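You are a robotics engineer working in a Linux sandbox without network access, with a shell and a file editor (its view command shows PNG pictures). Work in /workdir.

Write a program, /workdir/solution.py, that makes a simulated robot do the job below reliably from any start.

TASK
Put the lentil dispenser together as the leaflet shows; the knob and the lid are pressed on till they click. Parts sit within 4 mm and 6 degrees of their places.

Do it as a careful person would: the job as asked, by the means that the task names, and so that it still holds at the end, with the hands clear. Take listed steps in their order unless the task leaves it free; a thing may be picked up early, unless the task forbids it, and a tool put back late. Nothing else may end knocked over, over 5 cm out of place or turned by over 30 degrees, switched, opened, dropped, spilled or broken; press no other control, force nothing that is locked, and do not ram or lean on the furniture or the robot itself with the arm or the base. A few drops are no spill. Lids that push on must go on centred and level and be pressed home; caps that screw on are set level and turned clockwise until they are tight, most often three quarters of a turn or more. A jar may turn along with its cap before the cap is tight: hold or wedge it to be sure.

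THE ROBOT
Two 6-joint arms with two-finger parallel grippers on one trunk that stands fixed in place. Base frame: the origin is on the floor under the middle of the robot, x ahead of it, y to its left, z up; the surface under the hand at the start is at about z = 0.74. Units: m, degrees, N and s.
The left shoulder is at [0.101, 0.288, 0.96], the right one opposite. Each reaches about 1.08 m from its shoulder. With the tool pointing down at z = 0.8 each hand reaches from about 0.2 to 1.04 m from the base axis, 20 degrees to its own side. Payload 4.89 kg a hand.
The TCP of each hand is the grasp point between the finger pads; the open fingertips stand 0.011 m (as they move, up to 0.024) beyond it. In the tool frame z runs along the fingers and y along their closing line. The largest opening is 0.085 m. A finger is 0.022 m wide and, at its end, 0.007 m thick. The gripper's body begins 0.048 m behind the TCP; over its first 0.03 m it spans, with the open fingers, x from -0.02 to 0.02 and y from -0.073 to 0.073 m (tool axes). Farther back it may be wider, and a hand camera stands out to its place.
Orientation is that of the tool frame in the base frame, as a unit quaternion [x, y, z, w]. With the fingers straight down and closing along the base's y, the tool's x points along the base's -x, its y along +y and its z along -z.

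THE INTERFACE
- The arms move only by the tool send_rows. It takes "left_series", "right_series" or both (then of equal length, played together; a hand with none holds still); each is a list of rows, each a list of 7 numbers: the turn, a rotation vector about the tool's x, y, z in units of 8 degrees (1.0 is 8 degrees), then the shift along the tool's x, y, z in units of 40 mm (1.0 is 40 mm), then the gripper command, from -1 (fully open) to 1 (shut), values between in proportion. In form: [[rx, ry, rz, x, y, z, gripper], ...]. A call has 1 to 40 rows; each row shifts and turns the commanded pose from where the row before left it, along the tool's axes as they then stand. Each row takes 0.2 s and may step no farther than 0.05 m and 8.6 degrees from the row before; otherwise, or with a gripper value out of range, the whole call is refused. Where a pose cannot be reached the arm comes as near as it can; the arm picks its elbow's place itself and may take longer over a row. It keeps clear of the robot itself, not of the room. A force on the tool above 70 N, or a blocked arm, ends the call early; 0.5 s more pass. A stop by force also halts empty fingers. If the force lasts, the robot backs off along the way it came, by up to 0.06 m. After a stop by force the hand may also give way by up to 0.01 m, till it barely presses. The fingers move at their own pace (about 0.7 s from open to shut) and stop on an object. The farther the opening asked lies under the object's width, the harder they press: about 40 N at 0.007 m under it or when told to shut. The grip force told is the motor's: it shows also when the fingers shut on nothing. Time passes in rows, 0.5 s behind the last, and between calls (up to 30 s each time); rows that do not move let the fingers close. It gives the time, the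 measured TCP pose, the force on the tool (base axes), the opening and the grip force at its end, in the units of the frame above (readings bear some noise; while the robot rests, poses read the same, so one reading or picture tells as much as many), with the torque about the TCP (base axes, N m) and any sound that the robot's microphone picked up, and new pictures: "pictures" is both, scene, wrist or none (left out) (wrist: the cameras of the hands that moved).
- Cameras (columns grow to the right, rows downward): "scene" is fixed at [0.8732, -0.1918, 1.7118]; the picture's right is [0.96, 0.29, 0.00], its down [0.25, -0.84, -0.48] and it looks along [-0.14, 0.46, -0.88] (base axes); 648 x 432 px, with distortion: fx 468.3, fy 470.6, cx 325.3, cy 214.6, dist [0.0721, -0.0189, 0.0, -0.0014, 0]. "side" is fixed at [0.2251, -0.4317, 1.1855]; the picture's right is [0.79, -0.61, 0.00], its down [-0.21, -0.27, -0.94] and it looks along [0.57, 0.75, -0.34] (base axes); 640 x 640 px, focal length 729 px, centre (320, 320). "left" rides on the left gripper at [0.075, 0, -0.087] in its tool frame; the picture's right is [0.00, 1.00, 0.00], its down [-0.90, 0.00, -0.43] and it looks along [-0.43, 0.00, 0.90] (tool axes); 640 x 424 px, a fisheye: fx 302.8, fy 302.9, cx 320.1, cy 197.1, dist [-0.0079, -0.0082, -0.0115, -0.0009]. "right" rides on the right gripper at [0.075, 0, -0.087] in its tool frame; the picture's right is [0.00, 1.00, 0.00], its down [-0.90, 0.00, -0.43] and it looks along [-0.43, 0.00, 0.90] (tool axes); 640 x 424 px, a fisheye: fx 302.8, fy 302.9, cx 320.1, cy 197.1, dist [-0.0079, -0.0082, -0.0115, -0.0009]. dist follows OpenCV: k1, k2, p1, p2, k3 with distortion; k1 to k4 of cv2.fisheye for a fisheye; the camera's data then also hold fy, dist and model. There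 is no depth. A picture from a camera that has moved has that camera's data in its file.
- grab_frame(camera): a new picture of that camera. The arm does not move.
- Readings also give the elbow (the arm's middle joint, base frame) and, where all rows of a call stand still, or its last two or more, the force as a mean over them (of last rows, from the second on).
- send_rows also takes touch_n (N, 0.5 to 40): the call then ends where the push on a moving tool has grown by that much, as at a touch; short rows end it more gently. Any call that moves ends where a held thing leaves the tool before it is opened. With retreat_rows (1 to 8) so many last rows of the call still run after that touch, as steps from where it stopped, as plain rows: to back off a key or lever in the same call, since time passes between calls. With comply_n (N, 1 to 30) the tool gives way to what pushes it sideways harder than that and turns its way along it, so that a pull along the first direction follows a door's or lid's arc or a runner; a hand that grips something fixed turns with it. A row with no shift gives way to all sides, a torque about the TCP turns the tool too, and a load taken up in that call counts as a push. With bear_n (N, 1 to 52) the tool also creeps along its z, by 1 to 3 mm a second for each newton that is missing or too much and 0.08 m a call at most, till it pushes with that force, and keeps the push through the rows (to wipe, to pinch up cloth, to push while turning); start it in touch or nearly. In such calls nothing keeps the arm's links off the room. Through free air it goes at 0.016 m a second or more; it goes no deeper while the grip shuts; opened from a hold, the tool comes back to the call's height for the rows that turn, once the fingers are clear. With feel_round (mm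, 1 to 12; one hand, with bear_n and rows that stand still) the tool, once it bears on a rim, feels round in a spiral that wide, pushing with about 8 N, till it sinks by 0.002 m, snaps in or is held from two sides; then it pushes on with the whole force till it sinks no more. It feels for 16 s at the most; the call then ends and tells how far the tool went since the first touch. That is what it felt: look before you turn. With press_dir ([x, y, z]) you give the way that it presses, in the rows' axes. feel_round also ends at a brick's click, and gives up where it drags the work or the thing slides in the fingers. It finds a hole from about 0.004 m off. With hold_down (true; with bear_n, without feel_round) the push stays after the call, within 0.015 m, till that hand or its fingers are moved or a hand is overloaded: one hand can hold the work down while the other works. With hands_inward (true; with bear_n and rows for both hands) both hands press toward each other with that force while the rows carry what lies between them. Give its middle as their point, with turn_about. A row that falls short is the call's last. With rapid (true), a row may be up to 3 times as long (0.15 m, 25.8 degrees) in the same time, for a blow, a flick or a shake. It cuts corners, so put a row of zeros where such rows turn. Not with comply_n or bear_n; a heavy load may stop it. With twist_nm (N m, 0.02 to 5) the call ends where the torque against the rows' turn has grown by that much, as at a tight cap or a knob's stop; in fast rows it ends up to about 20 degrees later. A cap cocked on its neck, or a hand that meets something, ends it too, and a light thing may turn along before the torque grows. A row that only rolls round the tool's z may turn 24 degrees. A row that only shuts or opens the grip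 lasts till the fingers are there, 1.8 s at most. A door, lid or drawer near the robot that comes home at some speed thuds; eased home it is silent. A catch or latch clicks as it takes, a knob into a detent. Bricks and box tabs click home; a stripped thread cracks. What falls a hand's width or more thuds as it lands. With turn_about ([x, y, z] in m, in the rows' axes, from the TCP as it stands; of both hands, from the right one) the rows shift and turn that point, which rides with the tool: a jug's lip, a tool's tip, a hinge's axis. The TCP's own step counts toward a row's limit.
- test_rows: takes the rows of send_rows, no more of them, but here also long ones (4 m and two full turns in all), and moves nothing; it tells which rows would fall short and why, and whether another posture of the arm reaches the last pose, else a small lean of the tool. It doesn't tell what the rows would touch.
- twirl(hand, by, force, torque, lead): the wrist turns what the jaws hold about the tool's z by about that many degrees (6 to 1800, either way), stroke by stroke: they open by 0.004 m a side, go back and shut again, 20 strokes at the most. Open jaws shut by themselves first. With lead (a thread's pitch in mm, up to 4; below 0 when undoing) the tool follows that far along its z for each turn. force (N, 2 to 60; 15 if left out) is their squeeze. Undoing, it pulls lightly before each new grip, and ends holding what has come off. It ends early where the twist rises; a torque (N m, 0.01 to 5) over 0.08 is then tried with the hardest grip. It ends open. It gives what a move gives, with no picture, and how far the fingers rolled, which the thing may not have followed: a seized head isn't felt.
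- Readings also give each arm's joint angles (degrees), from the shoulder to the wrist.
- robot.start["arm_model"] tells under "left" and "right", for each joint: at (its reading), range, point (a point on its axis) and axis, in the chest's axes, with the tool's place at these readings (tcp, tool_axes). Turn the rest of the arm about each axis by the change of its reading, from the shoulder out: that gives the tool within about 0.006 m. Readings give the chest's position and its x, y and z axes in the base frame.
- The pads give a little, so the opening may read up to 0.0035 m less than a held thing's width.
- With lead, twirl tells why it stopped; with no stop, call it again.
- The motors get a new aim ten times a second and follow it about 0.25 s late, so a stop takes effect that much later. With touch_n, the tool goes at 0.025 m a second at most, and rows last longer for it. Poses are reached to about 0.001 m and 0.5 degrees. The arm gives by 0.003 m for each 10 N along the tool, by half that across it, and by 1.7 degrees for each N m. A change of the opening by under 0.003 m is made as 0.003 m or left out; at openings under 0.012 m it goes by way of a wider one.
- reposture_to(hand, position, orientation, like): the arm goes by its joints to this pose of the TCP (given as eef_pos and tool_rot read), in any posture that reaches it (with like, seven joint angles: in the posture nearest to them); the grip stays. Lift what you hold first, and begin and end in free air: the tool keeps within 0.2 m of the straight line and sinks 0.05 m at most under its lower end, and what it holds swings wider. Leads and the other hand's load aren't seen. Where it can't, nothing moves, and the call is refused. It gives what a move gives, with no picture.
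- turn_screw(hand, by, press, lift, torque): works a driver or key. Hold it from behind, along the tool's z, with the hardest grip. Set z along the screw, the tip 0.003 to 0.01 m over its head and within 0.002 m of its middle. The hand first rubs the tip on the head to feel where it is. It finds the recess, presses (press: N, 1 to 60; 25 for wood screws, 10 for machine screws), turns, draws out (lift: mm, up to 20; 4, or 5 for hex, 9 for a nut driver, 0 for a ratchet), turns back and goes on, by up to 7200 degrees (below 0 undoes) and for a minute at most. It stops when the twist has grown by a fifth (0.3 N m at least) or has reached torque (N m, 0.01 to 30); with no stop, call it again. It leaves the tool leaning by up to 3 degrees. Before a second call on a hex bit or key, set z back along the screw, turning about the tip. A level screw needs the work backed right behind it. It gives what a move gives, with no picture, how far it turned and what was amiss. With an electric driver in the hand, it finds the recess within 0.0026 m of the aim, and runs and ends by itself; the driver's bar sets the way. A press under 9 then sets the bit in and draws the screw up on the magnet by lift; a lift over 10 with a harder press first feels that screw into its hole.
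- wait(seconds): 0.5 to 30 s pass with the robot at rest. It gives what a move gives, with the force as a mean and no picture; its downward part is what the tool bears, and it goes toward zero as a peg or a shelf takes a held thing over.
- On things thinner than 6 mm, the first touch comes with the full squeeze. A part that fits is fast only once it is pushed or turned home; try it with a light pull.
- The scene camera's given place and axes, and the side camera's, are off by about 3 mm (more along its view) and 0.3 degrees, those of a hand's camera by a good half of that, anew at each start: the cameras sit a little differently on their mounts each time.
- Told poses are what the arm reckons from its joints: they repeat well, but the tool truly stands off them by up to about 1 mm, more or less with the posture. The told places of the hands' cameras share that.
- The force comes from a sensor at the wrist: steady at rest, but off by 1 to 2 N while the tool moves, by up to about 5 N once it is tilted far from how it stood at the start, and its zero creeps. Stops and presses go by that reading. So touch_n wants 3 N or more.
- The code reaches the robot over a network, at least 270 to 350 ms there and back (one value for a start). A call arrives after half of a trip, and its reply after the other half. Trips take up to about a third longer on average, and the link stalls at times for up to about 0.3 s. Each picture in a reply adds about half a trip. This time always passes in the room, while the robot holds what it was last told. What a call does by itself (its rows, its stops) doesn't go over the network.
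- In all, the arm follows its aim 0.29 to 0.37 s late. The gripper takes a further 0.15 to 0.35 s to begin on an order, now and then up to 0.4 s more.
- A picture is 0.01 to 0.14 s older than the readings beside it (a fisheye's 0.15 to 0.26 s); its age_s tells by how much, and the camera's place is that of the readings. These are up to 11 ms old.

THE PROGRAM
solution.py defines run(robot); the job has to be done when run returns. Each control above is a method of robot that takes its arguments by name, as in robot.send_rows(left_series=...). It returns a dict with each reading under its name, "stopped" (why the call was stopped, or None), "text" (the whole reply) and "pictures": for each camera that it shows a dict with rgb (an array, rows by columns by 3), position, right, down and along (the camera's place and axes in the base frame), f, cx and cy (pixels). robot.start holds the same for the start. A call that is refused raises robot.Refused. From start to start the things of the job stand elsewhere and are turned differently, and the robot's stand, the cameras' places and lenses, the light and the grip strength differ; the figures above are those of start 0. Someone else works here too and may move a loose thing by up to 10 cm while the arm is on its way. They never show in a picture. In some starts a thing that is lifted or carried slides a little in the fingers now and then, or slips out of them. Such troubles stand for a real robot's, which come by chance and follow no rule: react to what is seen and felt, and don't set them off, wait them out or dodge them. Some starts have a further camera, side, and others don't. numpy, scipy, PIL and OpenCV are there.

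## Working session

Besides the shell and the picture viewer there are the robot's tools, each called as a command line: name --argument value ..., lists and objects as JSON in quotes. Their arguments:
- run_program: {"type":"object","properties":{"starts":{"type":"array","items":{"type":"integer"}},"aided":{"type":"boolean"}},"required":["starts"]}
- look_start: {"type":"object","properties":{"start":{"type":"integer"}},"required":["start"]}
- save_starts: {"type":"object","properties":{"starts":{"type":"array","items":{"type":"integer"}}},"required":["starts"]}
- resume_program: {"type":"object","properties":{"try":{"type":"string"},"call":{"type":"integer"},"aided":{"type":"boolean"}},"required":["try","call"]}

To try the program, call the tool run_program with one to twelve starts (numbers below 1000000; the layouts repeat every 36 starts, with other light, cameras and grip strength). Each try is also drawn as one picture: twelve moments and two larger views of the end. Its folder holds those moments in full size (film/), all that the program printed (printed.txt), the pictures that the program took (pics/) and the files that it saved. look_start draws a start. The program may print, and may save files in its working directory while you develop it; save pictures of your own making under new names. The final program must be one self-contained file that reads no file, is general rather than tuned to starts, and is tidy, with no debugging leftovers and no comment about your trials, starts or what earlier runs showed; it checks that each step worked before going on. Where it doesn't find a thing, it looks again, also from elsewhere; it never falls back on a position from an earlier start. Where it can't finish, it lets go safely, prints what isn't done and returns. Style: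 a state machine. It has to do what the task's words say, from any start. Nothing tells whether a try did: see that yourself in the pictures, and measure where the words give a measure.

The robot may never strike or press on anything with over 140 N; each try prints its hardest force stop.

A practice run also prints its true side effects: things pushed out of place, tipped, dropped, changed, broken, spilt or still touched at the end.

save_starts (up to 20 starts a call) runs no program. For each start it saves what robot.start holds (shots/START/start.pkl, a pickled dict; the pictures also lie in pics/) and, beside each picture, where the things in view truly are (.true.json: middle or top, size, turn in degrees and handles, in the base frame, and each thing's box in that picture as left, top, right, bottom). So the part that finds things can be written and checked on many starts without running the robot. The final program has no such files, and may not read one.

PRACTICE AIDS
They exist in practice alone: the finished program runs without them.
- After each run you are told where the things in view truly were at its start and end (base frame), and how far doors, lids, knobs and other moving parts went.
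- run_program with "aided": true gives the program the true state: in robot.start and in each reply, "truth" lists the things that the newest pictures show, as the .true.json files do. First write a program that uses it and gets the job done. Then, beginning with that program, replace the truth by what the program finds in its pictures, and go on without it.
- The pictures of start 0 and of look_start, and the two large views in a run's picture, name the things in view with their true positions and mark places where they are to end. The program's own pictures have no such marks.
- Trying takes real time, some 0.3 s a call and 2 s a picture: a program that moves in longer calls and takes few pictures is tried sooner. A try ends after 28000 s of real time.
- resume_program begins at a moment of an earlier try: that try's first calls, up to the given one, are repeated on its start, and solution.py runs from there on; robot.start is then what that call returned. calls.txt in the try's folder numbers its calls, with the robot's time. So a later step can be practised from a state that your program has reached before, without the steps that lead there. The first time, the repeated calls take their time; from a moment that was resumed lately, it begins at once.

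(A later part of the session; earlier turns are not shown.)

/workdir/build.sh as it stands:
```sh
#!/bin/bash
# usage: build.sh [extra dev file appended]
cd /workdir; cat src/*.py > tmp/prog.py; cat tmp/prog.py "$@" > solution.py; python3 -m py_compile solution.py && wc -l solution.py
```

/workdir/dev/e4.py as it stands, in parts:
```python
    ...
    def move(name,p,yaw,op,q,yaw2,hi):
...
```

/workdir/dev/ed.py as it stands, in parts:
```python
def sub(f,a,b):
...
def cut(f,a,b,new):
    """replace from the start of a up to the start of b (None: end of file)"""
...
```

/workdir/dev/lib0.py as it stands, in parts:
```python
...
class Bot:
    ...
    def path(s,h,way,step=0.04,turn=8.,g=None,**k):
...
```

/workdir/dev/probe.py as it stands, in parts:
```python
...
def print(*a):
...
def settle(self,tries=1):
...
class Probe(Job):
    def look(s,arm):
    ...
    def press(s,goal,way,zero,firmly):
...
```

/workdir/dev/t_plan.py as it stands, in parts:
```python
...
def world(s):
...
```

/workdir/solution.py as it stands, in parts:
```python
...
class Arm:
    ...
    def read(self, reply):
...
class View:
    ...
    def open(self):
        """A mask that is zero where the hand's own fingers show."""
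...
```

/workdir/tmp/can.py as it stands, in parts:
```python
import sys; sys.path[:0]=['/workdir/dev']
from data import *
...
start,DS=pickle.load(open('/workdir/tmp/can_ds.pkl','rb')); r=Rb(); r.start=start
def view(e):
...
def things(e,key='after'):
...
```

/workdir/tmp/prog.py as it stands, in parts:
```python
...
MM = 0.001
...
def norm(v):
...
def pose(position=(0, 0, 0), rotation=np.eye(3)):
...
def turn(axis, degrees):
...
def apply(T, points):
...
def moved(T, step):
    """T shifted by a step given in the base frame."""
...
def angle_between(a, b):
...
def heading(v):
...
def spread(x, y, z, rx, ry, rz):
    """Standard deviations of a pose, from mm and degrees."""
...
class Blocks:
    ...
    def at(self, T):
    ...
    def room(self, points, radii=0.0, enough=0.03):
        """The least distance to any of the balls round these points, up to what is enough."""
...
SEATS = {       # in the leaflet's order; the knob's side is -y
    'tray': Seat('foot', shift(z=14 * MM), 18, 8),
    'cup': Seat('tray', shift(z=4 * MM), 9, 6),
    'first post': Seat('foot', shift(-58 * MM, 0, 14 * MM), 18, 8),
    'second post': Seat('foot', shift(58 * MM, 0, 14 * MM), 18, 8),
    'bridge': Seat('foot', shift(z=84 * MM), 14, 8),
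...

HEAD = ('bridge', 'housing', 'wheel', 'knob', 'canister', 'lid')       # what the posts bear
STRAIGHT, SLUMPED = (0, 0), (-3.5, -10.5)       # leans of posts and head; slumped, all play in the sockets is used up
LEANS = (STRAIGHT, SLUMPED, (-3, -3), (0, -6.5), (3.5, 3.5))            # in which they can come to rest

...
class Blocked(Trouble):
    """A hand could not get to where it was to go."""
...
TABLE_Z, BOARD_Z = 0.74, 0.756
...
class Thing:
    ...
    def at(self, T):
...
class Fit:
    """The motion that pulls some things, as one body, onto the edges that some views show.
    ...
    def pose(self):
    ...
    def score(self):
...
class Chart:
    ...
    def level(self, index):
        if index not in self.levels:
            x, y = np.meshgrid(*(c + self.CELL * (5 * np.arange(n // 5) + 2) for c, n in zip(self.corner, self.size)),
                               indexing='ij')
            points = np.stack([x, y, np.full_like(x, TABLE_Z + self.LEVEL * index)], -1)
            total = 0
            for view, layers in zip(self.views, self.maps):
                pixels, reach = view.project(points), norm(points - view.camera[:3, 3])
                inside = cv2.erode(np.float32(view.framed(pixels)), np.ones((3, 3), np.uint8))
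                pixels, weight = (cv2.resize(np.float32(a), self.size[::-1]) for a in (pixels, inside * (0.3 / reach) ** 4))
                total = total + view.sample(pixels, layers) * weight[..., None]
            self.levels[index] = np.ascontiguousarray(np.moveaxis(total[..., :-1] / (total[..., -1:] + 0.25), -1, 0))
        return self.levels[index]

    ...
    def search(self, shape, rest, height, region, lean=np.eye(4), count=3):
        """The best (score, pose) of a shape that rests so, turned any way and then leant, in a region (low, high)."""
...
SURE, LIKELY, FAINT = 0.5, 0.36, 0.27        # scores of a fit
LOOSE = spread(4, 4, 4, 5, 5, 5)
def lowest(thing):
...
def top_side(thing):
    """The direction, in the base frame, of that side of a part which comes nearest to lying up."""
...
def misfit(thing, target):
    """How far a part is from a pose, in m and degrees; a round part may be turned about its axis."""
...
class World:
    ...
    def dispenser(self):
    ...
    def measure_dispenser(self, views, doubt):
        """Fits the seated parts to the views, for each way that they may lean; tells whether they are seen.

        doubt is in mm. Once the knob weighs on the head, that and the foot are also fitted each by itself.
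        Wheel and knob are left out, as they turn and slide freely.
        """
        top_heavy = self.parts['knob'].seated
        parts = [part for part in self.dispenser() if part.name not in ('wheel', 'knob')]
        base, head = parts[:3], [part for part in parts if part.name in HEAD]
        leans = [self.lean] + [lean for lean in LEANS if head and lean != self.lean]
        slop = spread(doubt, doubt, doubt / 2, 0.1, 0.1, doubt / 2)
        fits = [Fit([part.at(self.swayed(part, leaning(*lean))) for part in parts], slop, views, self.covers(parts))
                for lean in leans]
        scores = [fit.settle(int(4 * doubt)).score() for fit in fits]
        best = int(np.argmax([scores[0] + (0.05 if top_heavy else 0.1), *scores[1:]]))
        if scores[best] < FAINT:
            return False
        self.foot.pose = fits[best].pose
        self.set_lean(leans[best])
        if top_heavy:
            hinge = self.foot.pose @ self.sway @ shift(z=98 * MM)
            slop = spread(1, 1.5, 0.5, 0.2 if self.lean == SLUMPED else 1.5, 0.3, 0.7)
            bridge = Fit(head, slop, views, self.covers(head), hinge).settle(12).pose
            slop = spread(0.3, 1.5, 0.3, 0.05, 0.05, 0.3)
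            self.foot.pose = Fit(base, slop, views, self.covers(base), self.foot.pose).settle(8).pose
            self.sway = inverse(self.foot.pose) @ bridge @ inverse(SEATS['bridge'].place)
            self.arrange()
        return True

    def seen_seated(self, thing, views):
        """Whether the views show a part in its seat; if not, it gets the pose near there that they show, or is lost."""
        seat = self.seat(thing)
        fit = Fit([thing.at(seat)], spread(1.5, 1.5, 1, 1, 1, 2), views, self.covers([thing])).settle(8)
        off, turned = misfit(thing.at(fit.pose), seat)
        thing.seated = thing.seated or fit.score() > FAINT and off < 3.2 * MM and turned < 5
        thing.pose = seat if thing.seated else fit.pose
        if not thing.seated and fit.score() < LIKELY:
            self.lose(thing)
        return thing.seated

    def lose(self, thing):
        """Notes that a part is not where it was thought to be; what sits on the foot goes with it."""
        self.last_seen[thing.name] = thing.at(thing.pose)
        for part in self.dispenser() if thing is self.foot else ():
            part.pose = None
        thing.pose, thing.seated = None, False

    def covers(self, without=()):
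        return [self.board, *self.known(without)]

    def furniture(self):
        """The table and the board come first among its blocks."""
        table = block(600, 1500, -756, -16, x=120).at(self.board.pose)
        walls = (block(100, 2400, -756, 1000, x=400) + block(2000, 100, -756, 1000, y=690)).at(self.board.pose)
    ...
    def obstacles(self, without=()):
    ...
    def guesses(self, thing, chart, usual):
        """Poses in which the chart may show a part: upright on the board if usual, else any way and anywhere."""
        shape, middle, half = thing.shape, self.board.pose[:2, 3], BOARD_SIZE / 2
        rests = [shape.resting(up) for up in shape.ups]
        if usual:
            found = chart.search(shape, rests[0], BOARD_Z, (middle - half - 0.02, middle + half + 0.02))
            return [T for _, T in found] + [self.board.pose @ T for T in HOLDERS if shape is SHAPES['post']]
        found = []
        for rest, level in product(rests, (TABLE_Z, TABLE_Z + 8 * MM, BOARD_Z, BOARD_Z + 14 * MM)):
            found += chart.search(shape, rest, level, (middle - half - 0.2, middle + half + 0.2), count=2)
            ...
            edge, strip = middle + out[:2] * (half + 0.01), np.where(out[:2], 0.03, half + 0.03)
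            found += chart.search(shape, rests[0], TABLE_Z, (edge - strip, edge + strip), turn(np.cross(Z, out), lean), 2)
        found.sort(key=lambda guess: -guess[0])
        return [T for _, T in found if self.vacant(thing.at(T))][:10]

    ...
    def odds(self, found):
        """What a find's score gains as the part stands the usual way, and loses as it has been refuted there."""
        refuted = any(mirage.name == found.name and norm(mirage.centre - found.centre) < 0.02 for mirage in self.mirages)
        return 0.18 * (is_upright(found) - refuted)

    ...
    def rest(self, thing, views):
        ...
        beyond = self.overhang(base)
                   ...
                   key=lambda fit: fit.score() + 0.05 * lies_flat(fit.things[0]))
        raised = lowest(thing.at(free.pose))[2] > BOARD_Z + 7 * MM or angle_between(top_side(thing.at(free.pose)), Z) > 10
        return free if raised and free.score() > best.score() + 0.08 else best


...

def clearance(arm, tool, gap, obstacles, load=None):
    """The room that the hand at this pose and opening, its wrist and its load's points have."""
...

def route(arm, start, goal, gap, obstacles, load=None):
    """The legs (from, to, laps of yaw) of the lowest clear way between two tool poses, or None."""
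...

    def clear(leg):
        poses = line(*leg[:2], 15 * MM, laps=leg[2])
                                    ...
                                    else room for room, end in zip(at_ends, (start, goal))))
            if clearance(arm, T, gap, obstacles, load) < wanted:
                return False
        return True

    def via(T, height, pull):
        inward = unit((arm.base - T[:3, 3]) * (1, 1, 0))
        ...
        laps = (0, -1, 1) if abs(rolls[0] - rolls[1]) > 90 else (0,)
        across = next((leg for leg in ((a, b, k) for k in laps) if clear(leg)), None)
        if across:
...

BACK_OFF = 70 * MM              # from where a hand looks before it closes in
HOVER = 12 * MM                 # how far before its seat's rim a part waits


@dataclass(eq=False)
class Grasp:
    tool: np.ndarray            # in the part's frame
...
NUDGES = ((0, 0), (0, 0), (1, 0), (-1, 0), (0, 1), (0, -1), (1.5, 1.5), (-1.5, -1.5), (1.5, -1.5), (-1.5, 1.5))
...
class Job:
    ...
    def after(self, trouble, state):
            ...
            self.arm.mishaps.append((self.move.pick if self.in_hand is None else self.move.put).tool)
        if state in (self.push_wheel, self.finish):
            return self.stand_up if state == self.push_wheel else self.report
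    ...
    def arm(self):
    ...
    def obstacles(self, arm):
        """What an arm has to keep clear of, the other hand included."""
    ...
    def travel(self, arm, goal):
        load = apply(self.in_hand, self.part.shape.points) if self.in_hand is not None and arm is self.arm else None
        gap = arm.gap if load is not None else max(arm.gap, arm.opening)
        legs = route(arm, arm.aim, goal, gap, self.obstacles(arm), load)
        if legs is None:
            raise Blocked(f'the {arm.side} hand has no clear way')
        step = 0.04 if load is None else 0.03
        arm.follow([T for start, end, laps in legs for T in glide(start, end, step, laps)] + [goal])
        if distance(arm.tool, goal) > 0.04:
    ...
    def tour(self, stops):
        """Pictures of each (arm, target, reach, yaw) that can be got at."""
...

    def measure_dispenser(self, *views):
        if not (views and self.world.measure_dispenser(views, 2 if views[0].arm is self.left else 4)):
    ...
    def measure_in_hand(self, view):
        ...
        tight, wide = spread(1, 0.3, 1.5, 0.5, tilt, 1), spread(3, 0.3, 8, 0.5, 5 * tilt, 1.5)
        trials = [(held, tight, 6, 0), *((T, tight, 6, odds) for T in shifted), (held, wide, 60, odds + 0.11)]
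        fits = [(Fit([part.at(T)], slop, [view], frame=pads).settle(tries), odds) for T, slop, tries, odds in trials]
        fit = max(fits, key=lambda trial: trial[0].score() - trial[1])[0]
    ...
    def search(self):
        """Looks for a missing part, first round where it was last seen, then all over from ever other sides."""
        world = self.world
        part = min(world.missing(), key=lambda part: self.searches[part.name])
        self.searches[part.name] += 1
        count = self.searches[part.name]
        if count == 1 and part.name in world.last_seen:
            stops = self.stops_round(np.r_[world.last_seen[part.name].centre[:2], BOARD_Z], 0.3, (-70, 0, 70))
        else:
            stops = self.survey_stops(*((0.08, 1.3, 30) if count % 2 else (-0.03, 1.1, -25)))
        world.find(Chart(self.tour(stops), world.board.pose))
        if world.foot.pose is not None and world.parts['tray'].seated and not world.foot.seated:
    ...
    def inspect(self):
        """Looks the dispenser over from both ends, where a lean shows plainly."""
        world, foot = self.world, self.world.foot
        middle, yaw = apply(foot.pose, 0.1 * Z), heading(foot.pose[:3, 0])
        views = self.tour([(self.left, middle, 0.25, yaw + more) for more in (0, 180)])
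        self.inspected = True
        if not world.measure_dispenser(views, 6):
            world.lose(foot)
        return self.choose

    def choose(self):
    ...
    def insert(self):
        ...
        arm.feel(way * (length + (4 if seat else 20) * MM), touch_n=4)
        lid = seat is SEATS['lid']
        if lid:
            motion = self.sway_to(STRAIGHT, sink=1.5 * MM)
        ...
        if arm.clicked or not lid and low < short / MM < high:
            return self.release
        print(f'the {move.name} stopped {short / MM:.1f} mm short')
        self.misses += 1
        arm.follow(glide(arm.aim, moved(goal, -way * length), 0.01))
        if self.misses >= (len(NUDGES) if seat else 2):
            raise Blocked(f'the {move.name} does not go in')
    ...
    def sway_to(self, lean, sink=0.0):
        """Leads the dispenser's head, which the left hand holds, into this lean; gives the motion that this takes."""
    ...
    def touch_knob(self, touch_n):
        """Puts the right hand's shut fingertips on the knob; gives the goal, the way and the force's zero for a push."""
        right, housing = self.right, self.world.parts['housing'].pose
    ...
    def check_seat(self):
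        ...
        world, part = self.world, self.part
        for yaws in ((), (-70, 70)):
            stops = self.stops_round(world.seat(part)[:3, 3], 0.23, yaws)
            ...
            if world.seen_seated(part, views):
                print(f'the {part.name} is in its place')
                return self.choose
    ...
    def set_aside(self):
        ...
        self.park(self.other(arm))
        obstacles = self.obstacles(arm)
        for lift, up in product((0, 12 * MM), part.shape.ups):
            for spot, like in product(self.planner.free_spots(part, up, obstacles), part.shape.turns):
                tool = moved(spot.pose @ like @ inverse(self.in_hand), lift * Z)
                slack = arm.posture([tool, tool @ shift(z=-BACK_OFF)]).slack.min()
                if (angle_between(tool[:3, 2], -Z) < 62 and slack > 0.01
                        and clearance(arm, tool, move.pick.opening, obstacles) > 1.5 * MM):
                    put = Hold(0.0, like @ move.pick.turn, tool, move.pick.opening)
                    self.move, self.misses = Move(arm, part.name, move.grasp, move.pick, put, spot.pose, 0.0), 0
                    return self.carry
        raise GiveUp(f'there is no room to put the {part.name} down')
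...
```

```bash
cd /workdir; grep -A16 "choose canister" runs/032_start70/trace.txt | cut -c1-300; echo; grep -A16 "choose canister" runs/029_start100/trace.txt | cut -c1-300; grep canister tmp/chk.txt
```

```text
[290 t565] choose canister left final=True lean 0/3 open 85 c0.1
[292 t571] approach 85 cani[-0.3 -1.6 -0.3] y-25 t0
[302 t589] grasp 72 cani[-0.2 -1.3  0.1] y-25 t0 gap76.0 w1.4
[306 t599] aim 58 45 59 52 40 51 81 56 56 56 45 25 55 65 47 55 60 38 58 80 cani[-0.8 -0.5  0.1] y-20 t5 hous[-1.3 -0.9  0.4] y161 t9 slip[ 0.2 -0.  -0.3  0.2 -0.3  0.1] (-3, -3) sway[-4.5 5.3] true br-4t9 cpu6
     press -0.2:2/0 -0.4:4/1 -0.7:7/1 -0.4:1/0 lat [ 0.4 -0.1 -0.4]
the canister is in its place
[315 t616] check_seat 64 46 61 56 34 55 79 45 cani[3.2 9.6 1.4] y-19 t11 hous[0.2 1.9 0.5] y161 t11 tw[-0.9 -1.2  0.1 -0.5 -1.  -1.7] (-3, -3) sway[-5.5 3.2] true br-5t11 ca-23t11
[315 t616] choose lid left final=True lean 0/3 open 48 c0.1
[317 t621] approach 88 lid[-0.  -1.5 -1.1] y49 t0
[327 t638] grasp 90 lid[ 0.4 -1.3 -0.6] y49 t0 gap23.5 w0.6
[334 t653] aim 64 50 74 57 39 67 83 80 81 80 21 19 80 77 49 60 55 43 70 83 lid[ 1.1 -0.4 -0.9] y70 t11 cani[-0.4 -0.8  0.1] y-19 t11 slip[-0.  -0.2  0.2  0.3  0.2  0.2] (-3.5, -10.5) sway[-5.1 10.5] true br-5t11 ca-23t11 cpu5
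   call 345 ['heard: snap'] None
     press -0.9:5/0 -1.0:8/1 -1.2:14/1 -1.3:18/1 -2.3:22/1! -2.3:24/1! -1.9:2/1! lat [ 0.  -0.3 -1.9]
[353 t691] push_wheel 71 37 48 53 46 74 80 lid[ 5.8 15.4 -2. ] y71 t0 (3.5, 5) sway[5.1 -5.0] true br-0t0 ca-3t0 li-3t0
[365 t722] inspect 57 34 36 37 37 57 64 lid[-0.4 -0.3  0.1] y71 t0 (0, 0) sway[0.9 0.1] true br-0t0 ca-1t0 li-1t0 cpu17
The dispenser is put together.
real s 1215 rows/pics [972.  76.] cpu 101 setbacks {}

[263 t495] choose canister left final=True lean 0/1 open 85 c0.0
[265 t502] approach 81 cani[-0.8 -0.1  0.3] y156 t0
[274 t518] grasp 71 cani[-1.1 -0.3  0.7] y156 t0 gap76.0 w1.7
[280 t530] aim 50 45 31 43 39 44 63 34 58 58 56 44 59 47 44 31 42 36 40 61 cani[-1.8 -1.   2.3] y-145 t1 hous[-1.  -0.5  1. ] y126 t0 slip[-0.3 -0.1  4.6  0.2  0.5  0.1] sway[0.4 0.9] true br0t0 cpu4
     press 0.8:2/1 0.7:5/1 0.8:2/0 lat [-0.2  0.1  0.8]
the canister is in its place
[288 t545] check 52 54 47 55 45 48 69 45 cani[-8.1 -7.7  0.1] y-145 t1 hous[-3.3 -3.4  0.4] y125 t1 tw[ 0.4  2.   0.3  1.2 -1.3  0.2] sway[-0.8 5.5] true br0t1 ca-0t1
[288 t545] choose lid left final=True lean 0/6 open 48 c0.2
[290 t551] approach 94 lid[-0.5 -0.3 -0.4] y-24 t0
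[300 t568] grasp 93 lid[-0.4 -0.5 -0.3] y-24 t0 gap24.0 w0.6
[307 t582] aim 80 52 64 38 44 59 77 85 86 86 9 23 86 68 47 44 56 51 59 81 lid[-0.8 -0.7 -0.5] y-54 t0 cani[-0.9  0.1  0.3] y-145 t0 slip[-1.  -0.   0.2  0.1 -0.  -0. ] sway[0.6 0.2] true br0t0 ca-0t0
   call 318 ['heard: snap'] None
     press -0.3:4/1 -0.5:8/1 -0.7:12/1 -0.9:17/1 -1.1:22/1 -1.9:24/1! -2.0:28/1! -1.5:3/1! lat [ 0.3 -0.1 -1.5]
[328 t622] stand_up 67 43 33 46 40 70 73 lid[ 0.3 -0.3 -0.3] y-54 t0 sway[0.0 0.0] true br0t0 ca-0t0 li-1t0
[332 t631] inspect 52 29 28 32 28 49 59 lid[-0.1 -0.1 -0.1] y-55 t0 sway[-0.4 -0.3] true br0t0 ca-0t0 li0t0 cpu9
The dispenser is put together.
real s 919 rows/pics [789.  65.] cpu 55 setbacks {}
029_start100 288 canister 0.46 0.65 5.6 4.5 11.2
029_start76 327 canister 0.63 0.63 0.8 0.1 0.5
029_start80 376 canister 0.68 0.74 7.1 4.7 6.9
029_start80 525 canister 0.76 0.77 2.5 3.0 1.8
029_start92 303 canister 0.77 0.79 3.3 2.6 2.4
029_start93 309 canister 0.68 0.68 0.5 0.5 0.9
030_start107 371 canister 0.78 0.79 1.6 0.9 1.3
030_start110 394 canister 0.68 0.65 0.5 0.5 2.3
030_start111 436 canister 0.82 0.82 1.9 1.0 1.7
030_start113 425 canister 0.77 0.79 2.0 0.6 1.7
030_start114 367 canister 0.84 0.84 2.7 3.1 2.4
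030_start115 366 canister 0.73 0.72 2.0 0.3 1.3
030_start118 721 canister 0.70 0.72 1.7 2.2 2.0
030_start119 353 canister 0.77 0.78 1.8 1.7 1.3
031_start110 432 canister 0.76 0.78 0.3 1.6 3.0
031_start45 298 canister 0.80 0.80 1.2 0.9 2.9
031_start49 297 canister 0.76 0.77 2.3 0.7 2.3
031_start50 315 canister 0.70 0.70 1.5 0.5 1.6
031_start52 299 canister 0.66 0.67 1.0 0.4 0.8
031_start54 318 canister 0.68 0.68 1.1 0.6 1.0
031_start55 262 canister 0.74 0.75 1.7 0.9 1.5
031_start58 353 canister 0.66 0.66 0.9 0.4 0.6
031_start59 317 canister 0.82 0.80 2.1 0.7 1.6
032_start101 302 canister 0.75 0.76 0.8 1.1 0.6
032_start61 277 canister 0.68 0.68 1.8 2.3 1.3
032_start63 376 canister 0.74 0.76 1.2 0.6 1.4
032_start66 312 canister 0.76 0.76 2.0 0.2 1.7
032_start67 287 canister 0.65 0.65 0.8 0.5 0.6
032_start68 282 canister 0.45 0.85 9.3 6.7 11.8
032_start69 301 canister 0.74 0.74 1.9 0.7 1.1
032_start70 315 canister 0.45 0.82 10.2 5.2 10.2
032_start84 307 canister 0.66 0.66 1.5 0.7 0.9
032_start96 315 canister 0.68 0.68 1.7 1.9 1.7
```

```bash
cd /workdir; cp -r src tmp/src_ctx_c; cat > tmp/e1.py <<'E'
import sys; sys.path[:0]=['/workdir/dev']
from ed import *
# route: allow for a load that slides
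sub('f','''def clearance(arm, tool, gap, obstacles, load=None):''','''BACK_OFF = 70 * MM              # from where a hand looks before it closes in
HOVER = 17 * MM                 # how far before its seat's rim a part waits
SLIDE = 22 * MM                 # room left under a carried part, as it may slide in the fingers


def clearance(arm, tool, gap, obstacles, load=None):''')
sub('f','''BACK_OFF = 70 * MM              # from where a hand looks before it closes in
HOVER = 12 * MM                 # how far before its seat's rim a part waits


''','')
sub('f','def route(arm, start, goal, gap, obstacles, load=None):','def route(arm, start, goal, gap, obstacles, load=None, slide=0.0):')
sub('f','    def clear(leg):','    def clear(leg, drop=0.0):')
sub('f','''            if clearance(arm, T, gap, obstacles, load) < wanted:
                return False
''','''            if clearance(arm, T, gap, obstacles, load) < wanted:
                return False
            if drop and obstacles.room(apply(T, load) - drop * Z) < 0:
                return False
''')
sub('f','for k in laps) if clear(leg)), None)','for k in laps) if clear(leg, slide)), None)')
sub('g','''        load = apply(self.in_hand, self.part.shape.points) if self.in_hand is not None and arm is self.arm else None
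        gap = arm.gap if load is not None else max(arm.gap, arm.opening)
        legs = route(arm, arm.aim, goal, gap, self.obstacles(arm), load)
        if legs is None:
            raise Blocked(f'the {arm.side} hand has no clear way')
        step = 0.04 if load is None else 0.03
''','''        obstacles = self.obstacles(arm)
        if self.in_hand is not None and arm is self.arm:
            load, step = apply(self.in_hand, self.part.shape.points), 0.03
            legs = (route(arm, arm.aim, goal, arm.gap, obstacles, load, SLIDE)
                    or route(arm, arm.aim, goal, arm.gap, obstacles, load))
        else:
            legs, step = route(arm, arm.aim, goal, max(arm.gap, arm.opening), obstacles), 0.04
        if legs is None:
            raise Blocked(f'the {arm.side} hand has no clear way')
''')
# in-hand
sub('g','''        trials = [(held, tight, 6, 0), *((T, tight, 6, odds) for T in shifted), (held, wide, 60, odds + 0.11)]
''','''        trials = [(held, tight, 6, 0), *((T, tight, 6, odds) for T in shifted), (held, wide, 60, odds + 0.11),
                  (moved(held, downs[0] * 10 * MM), spread(4, 0.3, 10, 0.5, 15, 1.5), 60, odds + 0.2)]
''')
# seats
cut('e','    def seen_seated(self','    def lose(self','''    def seen_seated(self, thing, views):
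        """Whether the views show a part in its seat; if not, it gets the pose near there that they show, or is lost."""
        seat, others = self.seat(thing), self.covers([thing])
        fit = Fit([thing.at(seat)], spread(1.5, 1.5, 1, 1, 1, 2), views, others).settle(8)
        if fit.score() < SURE:
            loose = Fit([thing.at(seat)], LOOSE, views, others).settle(24)
            fit = loose if loose.score() > max(SURE, fit.score() + 0.15) else fit
        off, turned = misfit(thing.at(fit.pose), seat)
        thing.seated = fit.score() > FAINT and (thing.name == 'lid' or off < 3.2 * MM and turned < 5)
        thing.pose = seat if thing.seated else fit.pose
        if not thing.seated and fit.score() < LIKELY:
            self.lose(thing)
        return thing.seated

    def look_over(self, views):
        """Checks the seated parts from the top down; a part of the head that is in place vouches for all under it."""
        for part in reversed(self.dispenser()[1:]):
            if part.name not in IDLERS and self.seen_seated(part, views) and part.name in HEAD:
                break
        for part in self.dispenser()[1:]:
            if not self.parts[SEATS[part.name].carrier].seated:
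                self.lose(part)

''')
sub('e',"""        doubt is in mm. Once the knob weighs on the head, that and the foot are also fitted each by itself.
        Wheel and knob are left out, as they turn and slide freely.
""","""        doubt is in mm. Once the knob weighs on the head, that and the foot are also fitted each by itself.
""")
sub('e',"if part.name not in ('wheel', 'knob')]","if part.name not in IDLERS]")
sub('b',"""       # what the posts bear
""","""       # what the posts bear
IDLERS = ('wheel', 'knob')      # they turn and slide freely, so they tell nothing of how the rest stands
""")
sub('g','''        world, foot = self.world, self.world.foot
        middle, yaw = apply(foot.pose, 0.1 * Z), heading(foot.pose[:3, 0])
        views = self.tour([(self.left, middle, 0.25, yaw + more) for more in (0, 180)])
        self.inspected = True
        if not world.measure_dispenser(views, 6):
            world.lose(foot)
        return self.choose
''','''        world = self.world
        views = self.end_views()
        self.inspected = True
        if world.measure_dispenser(views, 6):
            world.look_over(views)
        else:
            world.lose(world.foot)
        return self.choose
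''')
sub('g','''"""Looks the dispenser over from both ends, where a lean shows plainly."""''','''"""Looks whether the dispenser still stands as it was built."""''')
sub('g','''    def measure_dispenser(self, *views):''','''    def end_views(self):
        """Pictures of the dispenser from both its ends, where a lean shows plainly."""
        foot = self.world.foot.pose
        return self.tour([(self.left, apply(foot, 0.1 * Z), 0.25, heading(foot[:3, 0]) + more) for more in (0, 180)])

    def measure_dispenser(self, *views):''')
cut('g','''        for yaws in ((), (-70, 70)):''','''                print(f'the {part.name} is in its place')''','''        for look in (lambda: [self.look(self.left)], self.end_views):
            views = look()
            self.measure_dispenser(*views)
            if part.seated or world.seen_seated(part, views):
''')
sub('g','''        if state in (self.push_wheel, self.finish):''','''        if state in (self.carry, self.aim, self.insert, self.press_knob) and self.world.foot.seated:
            self.inspected = False
        if state in (self.push_wheel, self.finish):''')
cut('g','''        lid = seat is SEATS['lid']
        if lid:''','''            return self.release
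        print(f'the {move.name} stopped''','''        lid, short = seat is SEATS['lid'], (goal - arm.tool)[:3, 3] @ way
        if not lid or short > seat.leeway * MM:
            short = self.press(goal, way, zero, firmly=False)
        if lid and short < seat.leeway * MM:
            motion = self.sway_to(STRAIGHT, sink=1.5 * MM)
            goal, way = motion @ goal, motion[:3, :3] @ way
            short = self.press(goal, way, zero, firmly=True)
        low, high = (-6, seat.leeway if self.misses or self.stand else 3) if seat else (-30, 6 if move.final else 18)
        if arm.clicked or not lid and low < short / MM < high:
''')
sub('g','''        if self.misses >= (len(NUDGES) if seat else 2):''','''        if self.misses >= (len(NUDGES) if seat else 2) or seat and short / MM > seat.travel + 3.5:''')
E
python3 tmp/e1.py && ./build.sh dev/probe.py; grep -h "stopped .* short" runs/029*/trace.txt runs/03*/trace.txt | sort | uniq -c
cat > tmp/t71.py <<'E'
from can import *
i=0; L=[e for e in DS if e['state']=='inspect']
for a,b in zip(L[::2],L[1::2]):
    if 'after' not in b or a['run']!=b['run']: print('skip',a['run']); continue
    V=[view(a),view(b)]; T=things(b); out=''
    for n in('lid','canister','housing','bridge','first post','second post','cup','tray'):
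        if n not in b['seated']: continue
        oth=[t for k,t in T.items() if k!=n and (n in('lid',) or list(SEATS).index(k)<list(SEATS).index(n) if k!='foot' else True)]
        oth=[t for k,t in T.items() if k!=n]
        f=Fit([T[n]],spread(1.5,1.5,1,1,1,2),V,oth).settle(8); m=misfit(T[n].at(f.pose),T[n].pose); out+=f' {n[:3]} {f.score():.2f}/{m[0]*1e3:.1f}/{m[1]:.0f}'
    print(a['run'],a['n'],out,flush=True)
E
cd tmp; python3 t71.py
```

```text
2386 solution.py
      1 the canister stopped 10.7 mm short
      2 the canister stopped 11.0 mm short
      1 the canister stopped 3.7 mm short
      1 the canister stopped 4.1 mm short
      1 the canister stopped 4.3 mm short
      1 the canister stopped 4.7 mm short
      2 the canister stopped 5.0 mm short
      1 the canister stopped 5.2 mm short
      1 the canister stopped 6.5 mm short
      1 the first post stopped 16.8 mm short
      1 the first post stopped 17.0 mm short
      1 the knob stopped -12.2 mm short
      1 the knob stopped -12.4 mm short
      1 the knob stopped -6.1 mm short
      7 the knob stopped -6.3 mm short
      3 the knob stopped -6.4 mm short
      5 the knob stopped -6.5 mm short
      1 the knob stopped -6.9 mm short
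      1 the knob stopped -7.1 mm short
      1 the knob stopped -8.0 mm short
      3 the knob stopped -8.1 mm short
      1 the knob stopped -8.2 mm short
      1 the knob stopped -8.3 mm short
      3 the knob stopped -8.5 mm short
      1 the knob stopped -8.6 mm short
      2 the knob stopped -8.9 mm short
      1 the knob stopped -9.0 mm short
      3 the knob stopped -9.3 mm short
      1 the knob stopped -9.4 mm short
      1 the knob stopped -9.8 mm short
      2 the knob stopped 11.4 mm short
      2 the knob stopped 12.1 mm short
      1 the knob stopped 12.2 mm short
      1 the knob stopped 15.1 mm short
      1 the knob stopped 3.3 mm short
      1 the knob stopped 3.4 mm short
      1 the knob stopped 3.7 mm short
      1 the lid stopped 10.4 mm short
      1 the lid stopped 9.7 mm short
      1 the wheel stopped 19.4 mm short
      1 the wheel stopped 19.6 mm short
      1 the wheel stopped 19.9 mm short
028_start15 391  lid 0.64/2.3/1 can 0.48/0.9/1 hou 0.68/0.3/0 bri 0.55/0.7/0 fir 0.54/0.1/0 sec 0.51/0.4/0 cup 0.55/0.8/0 tra 0.64/1.3/0
028_start17 354  lid 0.56/0.6/0 can 0.49/0.3/1 hou 0.59/0.6/0 bri 0.55/1.1/1 fir 0.46/0.2/0 sec 0.58/0.8/0 cup 0.53/0.8/0 tra 0.68/1.1/0
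028_start26 380  lid 0.53/0.8/0 can 0.63/0.3/1 hou 0.73/0.4/0 bri 0.66/0.9/0 fir 0.58/0.7/0 sec 0.74/0.5/1 cup 0.60/1.5/0 tra 0.67/1.1/0
028_start26 400  lid 0.52/0.8/0 can 0.54/0.6/0 hou 0.78/0.2/0 bri 0.65/0.4/0 fir 0.54/0.4/0 sec 0.66/0.3/0 cup 0.62/1.4/0 tra 0.65/0.8/0
029_start100 330  lid 0.63/2.0/0 can 0.57/0.5/0 hou 0.63/0.4/0 bri 0.63/1.1/1 fir 0.49/0.1/0 sec 0.39/0.3/0 cup 0.64/0.7/0 tra 0.59/0.6/0
029_start76 364  lid 0.58/1.9/0 can 0.46/1.3/0 hou 0.46/0.8/0 bri 0.48/0.4/0 fir 0.50/0.1/0 sec 0.28/0.1/0 cup 0.50/0.9/0 tra 0.75/1.6/1
029_start80 380  hou 0.39/0.4/1 bri 0.51/0.2/0 fir 0.54/0.6/0 sec 0.52/1.4/0 cup 0.40/1.2/0 tra 0.58/0.5/1
029_start80 562  lid 0.47/0.7/1 can 0.52/0.4/0 hou 0.60/0.7/0 bri 0.49/0.9/1 fir 0.43/0.8/0 sec 0.56/1.7/0 cup 0.42/1.4/0 tra 0.58/0.4/1
029_start80 582  lid 0.50/1.0/0 can 0.50/0.5/0 hou 0.57/0.2/1 bri 0.48/0.7/1 fir 0.41/0.0/0 sec 0.53/0.2/0 cup 0.40/1.4/0 tra 0.57/0.6/1
029_start92 338  lid 0.62/0.4/0 can 0.52/0.2/0 hou 0.55/0.5/0 bri 0.55/0.2/1 fir 0.53/0.4/0 sec 0.49/0.5/0 cup 0.50/2.2/0 tra 0.64/1.2/0
029_start93 346  lid 0.58/0.7/0 can 0.49/0.3/0 hou 0.55/0.9/1 bri 0.57/1.1/0 fir 0.49/0.2/0 sec 0.48/0.5/0 cup 0.53/0.4/0 tra 0.51/1.2/1
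030_start107 432  lid 0.58/0.2/0 can 0.54/0.3/0 hou 0.71/0.8/1 bri 0.57/1.0/0 fir 0.53/0.3/0 sec 0.45/0.8/0 cup 0.54/0.3/0 tra 0.56/1.8/0
030_start110 427  lid 0.57/1.7/1 can 0.55/0.7/1 hou 0.35/0.7/1 bri 0.53/0.9/1 fir 0.34/1.4/0 sec 0.63/1.1/0 cup 0.51/0.4/0 tra 0.66/0.6/0
030_start110 445  lid 0.59/1.5/1 can 0.54/0.7/1 hou 0.54/0.7/0 bri 0.50/1.0/1 fir 0.43/1.5/0 sec 0.66/1.0/0 cup 0.49/0.6/0 tra 0.66/0.9/0
030_start110 463  lid 0.52/1.1/0 can 0.55/0.3/0 hou 0.60/0.5/0 bri 0.49/1.1/1 fir 0.48/0.9/0 sec 0.61/0.6/0 cup 0.45/1.7/0 tra 0.63/0.6/0
030_start110 481  lid 0.60/1.3/0 can 0.54/0.6/0 hou 0.34/0.9/0 bri 0.51/0.9/1 fir 0.39/1.7/0 sec 0.66/1.3/0 cup 0.45/0.6/0 tra 0.64/0.7/1
030_start110 499  lid 0.58/1.2/1 can 0.55/0.3/0 hou 0.60/0.7/0 bri 0.51/1.0/1 fir 0.40/1.6/0 sec 0.64/1.2/0 cup 0.42/0.6/0 tra 0.67/0.5/0
030_start110 517  lid 0.59/1.1/1 can 0.55/0.4/0 hou 0.58/0.8/0 bri 0.50/1.1/1 fir 0.39/1.4/0 sec 0.64/1.4/0 cup 0.41/0.8/0 tra 0.68/0.6/0
030_start110 535  lid 0.61/1.0/1 can 0.55/0.5/1 hou 0.40/0.7/0 bri 0.55/0.8/0 fir 0.46/1.3/0 sec 0.66/1.0/0 cup 0.45/0.9/0 tra 0.66/0.5/0
030_start110 556  lid 0.48/4.1/0 can 0.54/2.2/0 hou 0.58/1.3/1 bri 0.46/0.7/1 fir 0.38/0.3/0 sec 0.59/0.1/0 cup 0.56/1.8/0 tra 0.62/1.0/0
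030_start111 471  lid 0.57/0.2/0 can 0.58/0.3/1 hou 0.67/0.2/0 bri 0.58/0.7/1 fir 0.49/0.1/0 sec 0.61/0.2/0 cup 0.55/1.5/0 tra 0.71/0.8/1
030_start113 484  lid 0.56/0.8/1 can 0.58/0.3/0 hou 0.68/0.6/0 bri 0.66/1.2/0 fir 0.68/0.4/0 sec 0.62/0.2/0 cup 0.70/1.0/0 tra 0.71/1.5/0
030_start114 401  lid 0.63/0.5/0 can 0.56/0.3/0 hou 0.69/0.6/1 bri 0.61/1.3/0 fir 0.56/0.2/0 sec 0.60/0.4/0 cup 0.67/0.8/0 tra 0.50/0.7/1
030_start115 403  lid 0.50/0.4/0 can 0.58/0.7/0 hou 0.57/0.6/0 bri 0.53/1.0/1 fir 0.49/1.0/0 sec 0.60/1.6/0 cup 0.47/1.0/0 tra 0.67/0.8/1
030_start115 424  lid 0.54/0.3/0 can 0.52/0.3/0 hou 0.60/0.5/1 bri 0.52/1.1/1 fir 0.57/0.0/0 sec 0.63/0.7/0 cup 0.57/1.8/0 tra 0.64/0.6/1
030_start118 756  lid 0.64/0.6/1 can 0.54/1.1/0 hou 0.68/0.3/1 bri 0.63/0.7/0 fir 0.58/0.3/0 sec 0.49/0.5/0 cup 0.57/0.7/0 tra 0.71/1.2/1
030_start119 386  lid 0.63/1.0/0 can 0.53/0.2/0 hou 0.47/0.6/0 bri 0.58/0.5/0 fir 0.61/0.7/0 sec 0.51/0.9/0 cup 0.51/1.8/0 tra 0.56/1.3/1
030_start119 405  lid 0.62/0.4/0 can 0.47/0.2/0 hou 0.48/1.0/0 bri 0.54/0.4/0 fir 0.57/0.9/0 sec 0.50/0.5/0 cup 0.51/2.1/0 tra 0.53/1.2/0
030_start119 423  lid 0.56/0.2/1 can 0.51/0.4/0 hou 0.47/0.4/0 bri 0.58/0.3/0 fir 0.56/0.6/0 sec 0.50/0.4/0 cup 0.61/1.5/0 tra 0.56/0.3/0
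031_start110 473  lid 0.56/1.2/1 can 0.51/0.3/0 hou 0.61/0.5/0 bri 0.46/1.0/1 fir 0.37/0.3/0 sec 0.61/0.3/0 cup 0.46/2.6/0 tra 0.64/0.5/0
031_start45 339  lid 0.54/0.4/1 can 0.53/0.3/0 hou 0.76/0.2/0 bri 0.58/0.7/0 fir 0.42/0.2/0 sec 0.53/0.2/0 cup 0.57/1.4/0 tra 0.60/0.7/1
031_start49 337  lid 0.62/0.4/0 can 0.55/0.4/1 hou 0.50/0.5/0 bri 0.62/0.3/0 fir 0.65/0.6/0 sec 0.52/0.2/0 cup 0.59/1.8/0 tra 0.59/0.5/0
031_start50 379  lid 0.50/0.7/0 can 0.53/0.4/1 hou 0.65/0.5/0 bri 0.53/0.8/0 fir 0.52/0.1/0 sec 0.50/0.2/0 cup 0.44/1.6/0 tra 0.63/0.9/1
031_start52 392  lid 0.58/0.4/1 can 0.47/0.4/0 hou 0.53/0.6/0 bri 0.60/0.7/0 fir 0.41/0.1/0 sec 0.56/1.1/0 cup 0.52/1.1/0 tra 0.68/1.2/0
031_start54 360  lid 0.67/1.6/1 can 0.57/0.1/1 hou 0.66/0.3/0 bri 0.61/0.9/0 fir 0.56/0.2/0 sec 0.45/0.4/0 cup 0.60/0.8/0 tra 0.74/0.7/1
031_start55 303  lid 0.52/0.2/1 can 0.54/0.3/1 hou 0.64/0.5/0 bri 0.49/1.2/1 fir 0.53/0.5/0 sec 0.64/0.2/0 cup 0.51/0.7/0 tra 0.65/1.1/1
031_start58 389  lid 0.58/2.7/0 can 0.48/0.7/1 hou 0.42/0.3/0 bri 0.52/0.7/0 fir 0.44/0.2/0 sec 0.25/0.4/0 cup 0.49/1.9/0 tra 0.56/1.9/1
031_start59 376  lid 0.61/0.5/1 can 0.47/0.1/0 hou 0.67/0.2/0 bri 0.49/0.9/1 fir 0.48/0.2/0 sec 0.42/0.2/0 cup 0.44/0.8/0 tra 0.62/0.6/1
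032_start101 341  lid 0.55/0.9/0 can 0.58/0.1/0 hou 0.68/1.0/0 bri 0.62/0.8/0 fir 0.53/0.3/0 sec 0.58/0.3/0 cup 0.54/0.9/0 tra 0.63/1.0/1
032_start61 316  lid 0.54/2.4/0 can 0.53/0.2/1 hou 0.49/0.7/0 bri 0.55/0.4/0 fir 0.60/0.4/0 sec 0.51/0.2/0 cup 0.51/2.3/0 tra 0.71/1.0/0
032_start63 421  lid 0.55/0.2/0 can 0.53/0.3/1 hou 0.59/0.5/0 bri 0.50/1.4/1 fir 0.39/0.1/0 sec 0.45/0.2/0 cup 0.51/1.2/0 tra 0.65/0.5/0
032_start66 349  lid 0.61/1.1/1 can 0.49/0.4/1 hou 0.59/0.4/1 bri 0.52/0.5/0 fir 0.65/0.1/0 sec 0.67/0.5/0 cup 0.51/0.2/0 tra 0.61/0.9/0
032_start67 329  lid 0.54/2.0/0 can 0.50/0.4/0 hou 0.66/0.4/0 bri 0.58/0.4/0 fir 0.55/0.3/0 sec 0.41/0.5/0 cup 0.65/1.4/0 tra 0.57/1.3/0
032_start69 339  lid 0.56/0.5/0 can 0.50/1.4/1 hou 0.51/0.2/0 bri 0.55/0.9/1 fir 0.52/0.3/0 sec 0.40/0.4/0 cup 0.52/0.8/0 tra 0.64/1.0/0
032_start70 363  lid 0.65/0.4/0 can 0.50/0.3/1 hou 0.69/0.7/0 bri 0.64/0.6/0 fir 0.56/0.3/0 sec 0.66/0.0/0 cup 0.50/1.3/0 tra 0.71/0.5/0
032_start84 346  lid 0.55/1.8/1 can 0.46/1.0/1 hou 0.48/0.9/0 bri 0.50/0.6/0 fir 0.54/0.2/0 sec 0.35/0.1/0 cup 0.51/0.9/0 tra 0.61/1.8/0
032_start96 355  lid 0.57/0.7/0 can 0.49/0.4/0 hou 0.57/1.1/1 bri 0.50/1.2/1 fir 0.47/0.0/0 sec 0.51/0.4/0 cup 0.53/1.7/0 tra 0.58/0.4/1
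```

```bash
cd /workdir
(python3 dev/t_plan.py $(seq 0 17) > tmp/p1.txt & python3 dev/t_plan.py $(seq 18 35) > tmp/p2.txt; wait); cat tmp/p1.txt tmp/p2.txt | cut -c1-220; cat dev/drop.py
```

```text
0 foot d0 a0 5s | cup>l 11/45 c3
1 foot d0 a0 1s
2 foot d0 a20 1s | knob>l 15/15 c3 3s
3 foot d0 a0 1s
4 foot d0 a10 0s | cup>l 12/45 c3
5 foot d0 a0 1s
6 foot d0 a20 1s
7 foot d0 a10 1s
8 | hous>l 15/15 c1 5s foot d63 a10 1s
9 foot d0 a10 1s
10 foot d20 a10 0s
11 foot d57 a0 0s
12 foot d72 a0 0s
13 foot d0 a10 0s
14 foot d0 a10 1s
15 foot d0 a10 0s | hous>r 45/45 c5
16 foot d0 a0 0s
17 foot d72 a0 0s | knob>l 60/30 c11 4s | knobr 45/45 c1
18 foot d0 a30 3s
19 foot d0 a0 0s
20 foot d0 a20 0s
21 foot d45 a20 1s
22 foot d0 a0 1s
23 foot d0 a0 0s
24 foot d0 a0 0s
25 foot d72 a10 1s
26 foot d0 a10 1s
27 foot d0 a10 1s
28 foot d57 a50 1s
29 foot d0 a10 1s | knob>l 15/15 c3
30 foot d45 a0 0s
31 foot d0 a30 0s
32 foot d0 a0 0s
33 foot d0 a10 0s
34 foot d0 a20 0s
35 foot d0 a20 0s | brid>l 30/30 c3 | lid>r 15/15 c1

# practice only: opens the fingers on the way with chosen parts, to try the recovery
_send_rows=Spy.send_rows
_DROPS=[['cup','wheel','lid'],['first post','knob'],['tray','housing','canister'],['second post','bridge','knob'],['cup','housing','canister'],['wheel','first post','lid']]
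_travel=Job.travel
def travel(s,arm,goal):
    if not hasattr(s,'drops'):
        k=int(s.robot.start['pictures']['scene']['rgb'].sum()); s.rng=np.random.default_rng(k); s.drops=list(_DROPS[int(__import__('os').environ.get('X',k))%6]); print('drops',s.drops)
    if s.in_hand is not None and arm is s.arm and s.move.name in s.drops and s.state=='carry':
        s.drops.remove(s.move.name)
        legs=route(arm,arm.aim,goal,arm.gap,s.obstacles(arm),apply(s.in_hand,s.part.shape.points))
        P=[T for a,b,l in legs for T in glide(a,b,.03,l)]; k=int(len(P)*s.rng.uniform(.15,.55))+1
        arm.follow(P[:k]); print('DROP',s.move.name,'from',(arm.tool@s.in_hand)[:3,3].round(3)*1e3); arm.set_gap(arm.gap+.012); arm.follow([moved(arm.aim,.03*Z)]*2); arm.set_gap(0)
        raise Trouble('the part left the fingers')
    _travel(s,arm,goal)
Job.travel=travel
```

```bash
cd /workdir; cat src/a_base.py; cat build.sh; ./build.sh; awk 'length>120{print FILENAME":"FNR": "length}' src/*.py; python3 - <<'E'
import ast,re,collections
s=open('/workdir/solution.py').read(); t=ast.parse(s)
names=set()
for n in ast.walk(t):
    if isinstance(n,(ast.FunctionDef,ast.ClassDef)): names.add(n.name)
    if isinstance(n,ast.Name) and isinstance(n.ctx,ast.Store): names.add(n.id)
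    if isinstance(n,ast.Attribute) and isinstance(n.ctx,ast.Store): names.add(n.attr)
    if isinstance(n,ast.alias): names.add(n.asname or n.name)
    if isinstance(n,ast.arg): names.add(n.arg)
print([n for n in names if len(re.findall(r'\b'+n+r'\b',s))<2])
for f in ast.walk(t):
    if isinstance(f,ast.FunctionDef):
        st={n.id for n in ast.walk(f) if isinstance(n,ast.Name) and isinstance(n.ctx,ast.Store)}|{a.arg for a in f.args.args}
        ld={n.id for n in ast.walk(f) if isinstance(n,ast.Name) and isinstance(n.ctx,ast.Load)}
        u=st-ld-{'_','self'}
        if u: print(f.name,u)
E
```

```text
"""Assembles the lentil dispenser in the order of its leaflet.

The parts are found by matching their 3-D shapes to the hand cameras' pictures.
Grasps and paths are planned against those shapes, and a state machine takes
each part through look, grasp, carry, seat and check.
"""
import re
from collections import Counter
from copy import copy
from dataclasses import dataclass, field
from functools import cached_property, lru_cache
from itertools import islice, product, starmap

import cv2
import numpy as np
from scipy.spatial.transform import Rotation
from scipy.stats import qmc

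MM = 0.001
X, Y, Z = np.eye(3)


# ---------------------------------------------------------------- geometry

def dot(a, b):
    return np.einsum('...i,...i->...', a, b)


def norm(v):
    return np.sqrt(dot(v, v))


def unit(v):
    return v / np.maximum(norm(v), 1e-12)[..., None]


def pose(position=(0, 0, 0), rotation=np.eye(3)):
    T = np.eye(4)
    T[:3, :3], T[:3, 3] = rotation, position
    return T


def shift(x=0.0, y=0.0, z=0.0):
    return pose((x, y, z))


def turn(axis, degrees):
    return pose(rotation=Rotation.from_rotvec(np.radians(degrees) * unit(np.asarray(axis, float))).as_matrix())


def inverse(T):
    return pose(-T[:3, :3].T @ T[:3, 3], T[:3, :3].T)


def apply(T, points):
    return np.asarray(points) @ T[:3, :3].T + T[:3, 3]


def moved(T, step):
    """T shifted by a step given in the base frame."""
    return pose(T[:3, 3] + step, T[:3, :3])


def twisted(T, twist):
    """T shifted and turned along its own axes; twist is (x, y, z, rx, ry, rz) in m and rad."""
    return T @ pose(twist[:3], Rotation.from_rotvec(twist[3:]).as_matrix())


def twist_between(A, B):
    D = inverse(A) @ B
    return np.r_[D[:3, 3], Rotation.from_matrix(D[:3, :3]).as_rotvec()]


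def distance(A, B):
    return float(norm(A[:3, 3] - B[:3, 3]))


def angle(A, B):
    return float(np.degrees(norm(twist_between(A, B)[3:])))


def angle_between(a, b):
    return float(np.degrees(np.arccos(np.clip(unit(a) @ unit(b), -1, 1))))


def heading(v):
    return float(np.degrees(np.arctan2(v[1], v[0])))


def align(a, b):
    """The least turn that takes direction a to direction b."""
    axis = np.cross(a, b)
    return turn(axis if norm(axis) > 1e-9 else np.cross(a, [0.6, 0.64, 0.48]), angle_between(a, b))


def spread(x, y, z, rx, ry, rz):
    """Standard deviations of a pose, from mm and degrees."""
    return np.r_[np.array([x, y, z]) * MM, np.radians([rx, ry, rz])]


def wrapped(degrees):
    return (degrees + 180) % 360 - 180
#!/bin/bash
# usage: build.sh [extra dev file appended]
cd /workdir; cat src/*.py > tmp/prog.py; cat tmp/prog.py "$@" > solution.py; python3 -m py_compile solution.py && wc -l solution.py
2299 solution.py
src/d_vision.py:323: 124
src/e_world.py:250: 122
src/e_world.py:281: 121
src/e_world.py:317: 122
src/g_job.py:426: 121
['__add__']
```

```bash
cd /workdir; cat > tmp/e2.py <<'E'
import sys; sys.path[:0]=['/workdir/dev']
from ed import *
sub('d','''                pixels, weight = (cv2.resize(np.float32(a), self.size[::-1]) for a in (pixels, inside * (0.3 / reach) ** 4))
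''','''                weight = inside * (0.3 / reach) ** 4
                pixels, weight = (cv2.resize(np.float32(coarse), self.size[::-1]) for coarse in (pixels, weight))
''')
sub('e','''            found += chart.search(shape, rests[0], TABLE_Z, (edge - strip, edge + strip), turn(np.cross(Z, out), lean), 2)
''','''            tilt = turn(np.cross(Z, out), lean)
            found += chart.search(shape, rests[0], TABLE_Z, (edge - strip, edge + strip), tilt, 2)
''')
sub('e','''        refuted = any(mirage.name == found.name and norm(mirage.centre - found.centre) < 0.02 for mirage in self.mirages)
''','''        refuted = any(old.name == found.name and norm(old.centre - found.centre) < 0.02 for old in self.mirages)
''')
sub('e','''        raised = lowest(thing.at(free.pose))[2] > BOARD_Z + 7 * MM or angle_between(top_side(thing.at(free.pose)), Z) > 10
''','''        seen = thing.at(free.pose)
        raised = lowest(seen)[2] > BOARD_Z + 7 * MM or angle_between(top_side(seen), Z) > 10
''')
sub('g','''"""Puts the right hand's shut fingertips on the knob; gives the goal, the way and the force's zero for a push."""''','''"""Puts the right hand's shut fingertips on the knob; gives a push's goal, its way and the force's zero."""''')
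E
python3 tmp/e2.py; ./build.sh dev/probe.py; awk 'length>120{print FILENAME":"FNR": "length}' src/*.py
```

```text
2389 solution.py
```

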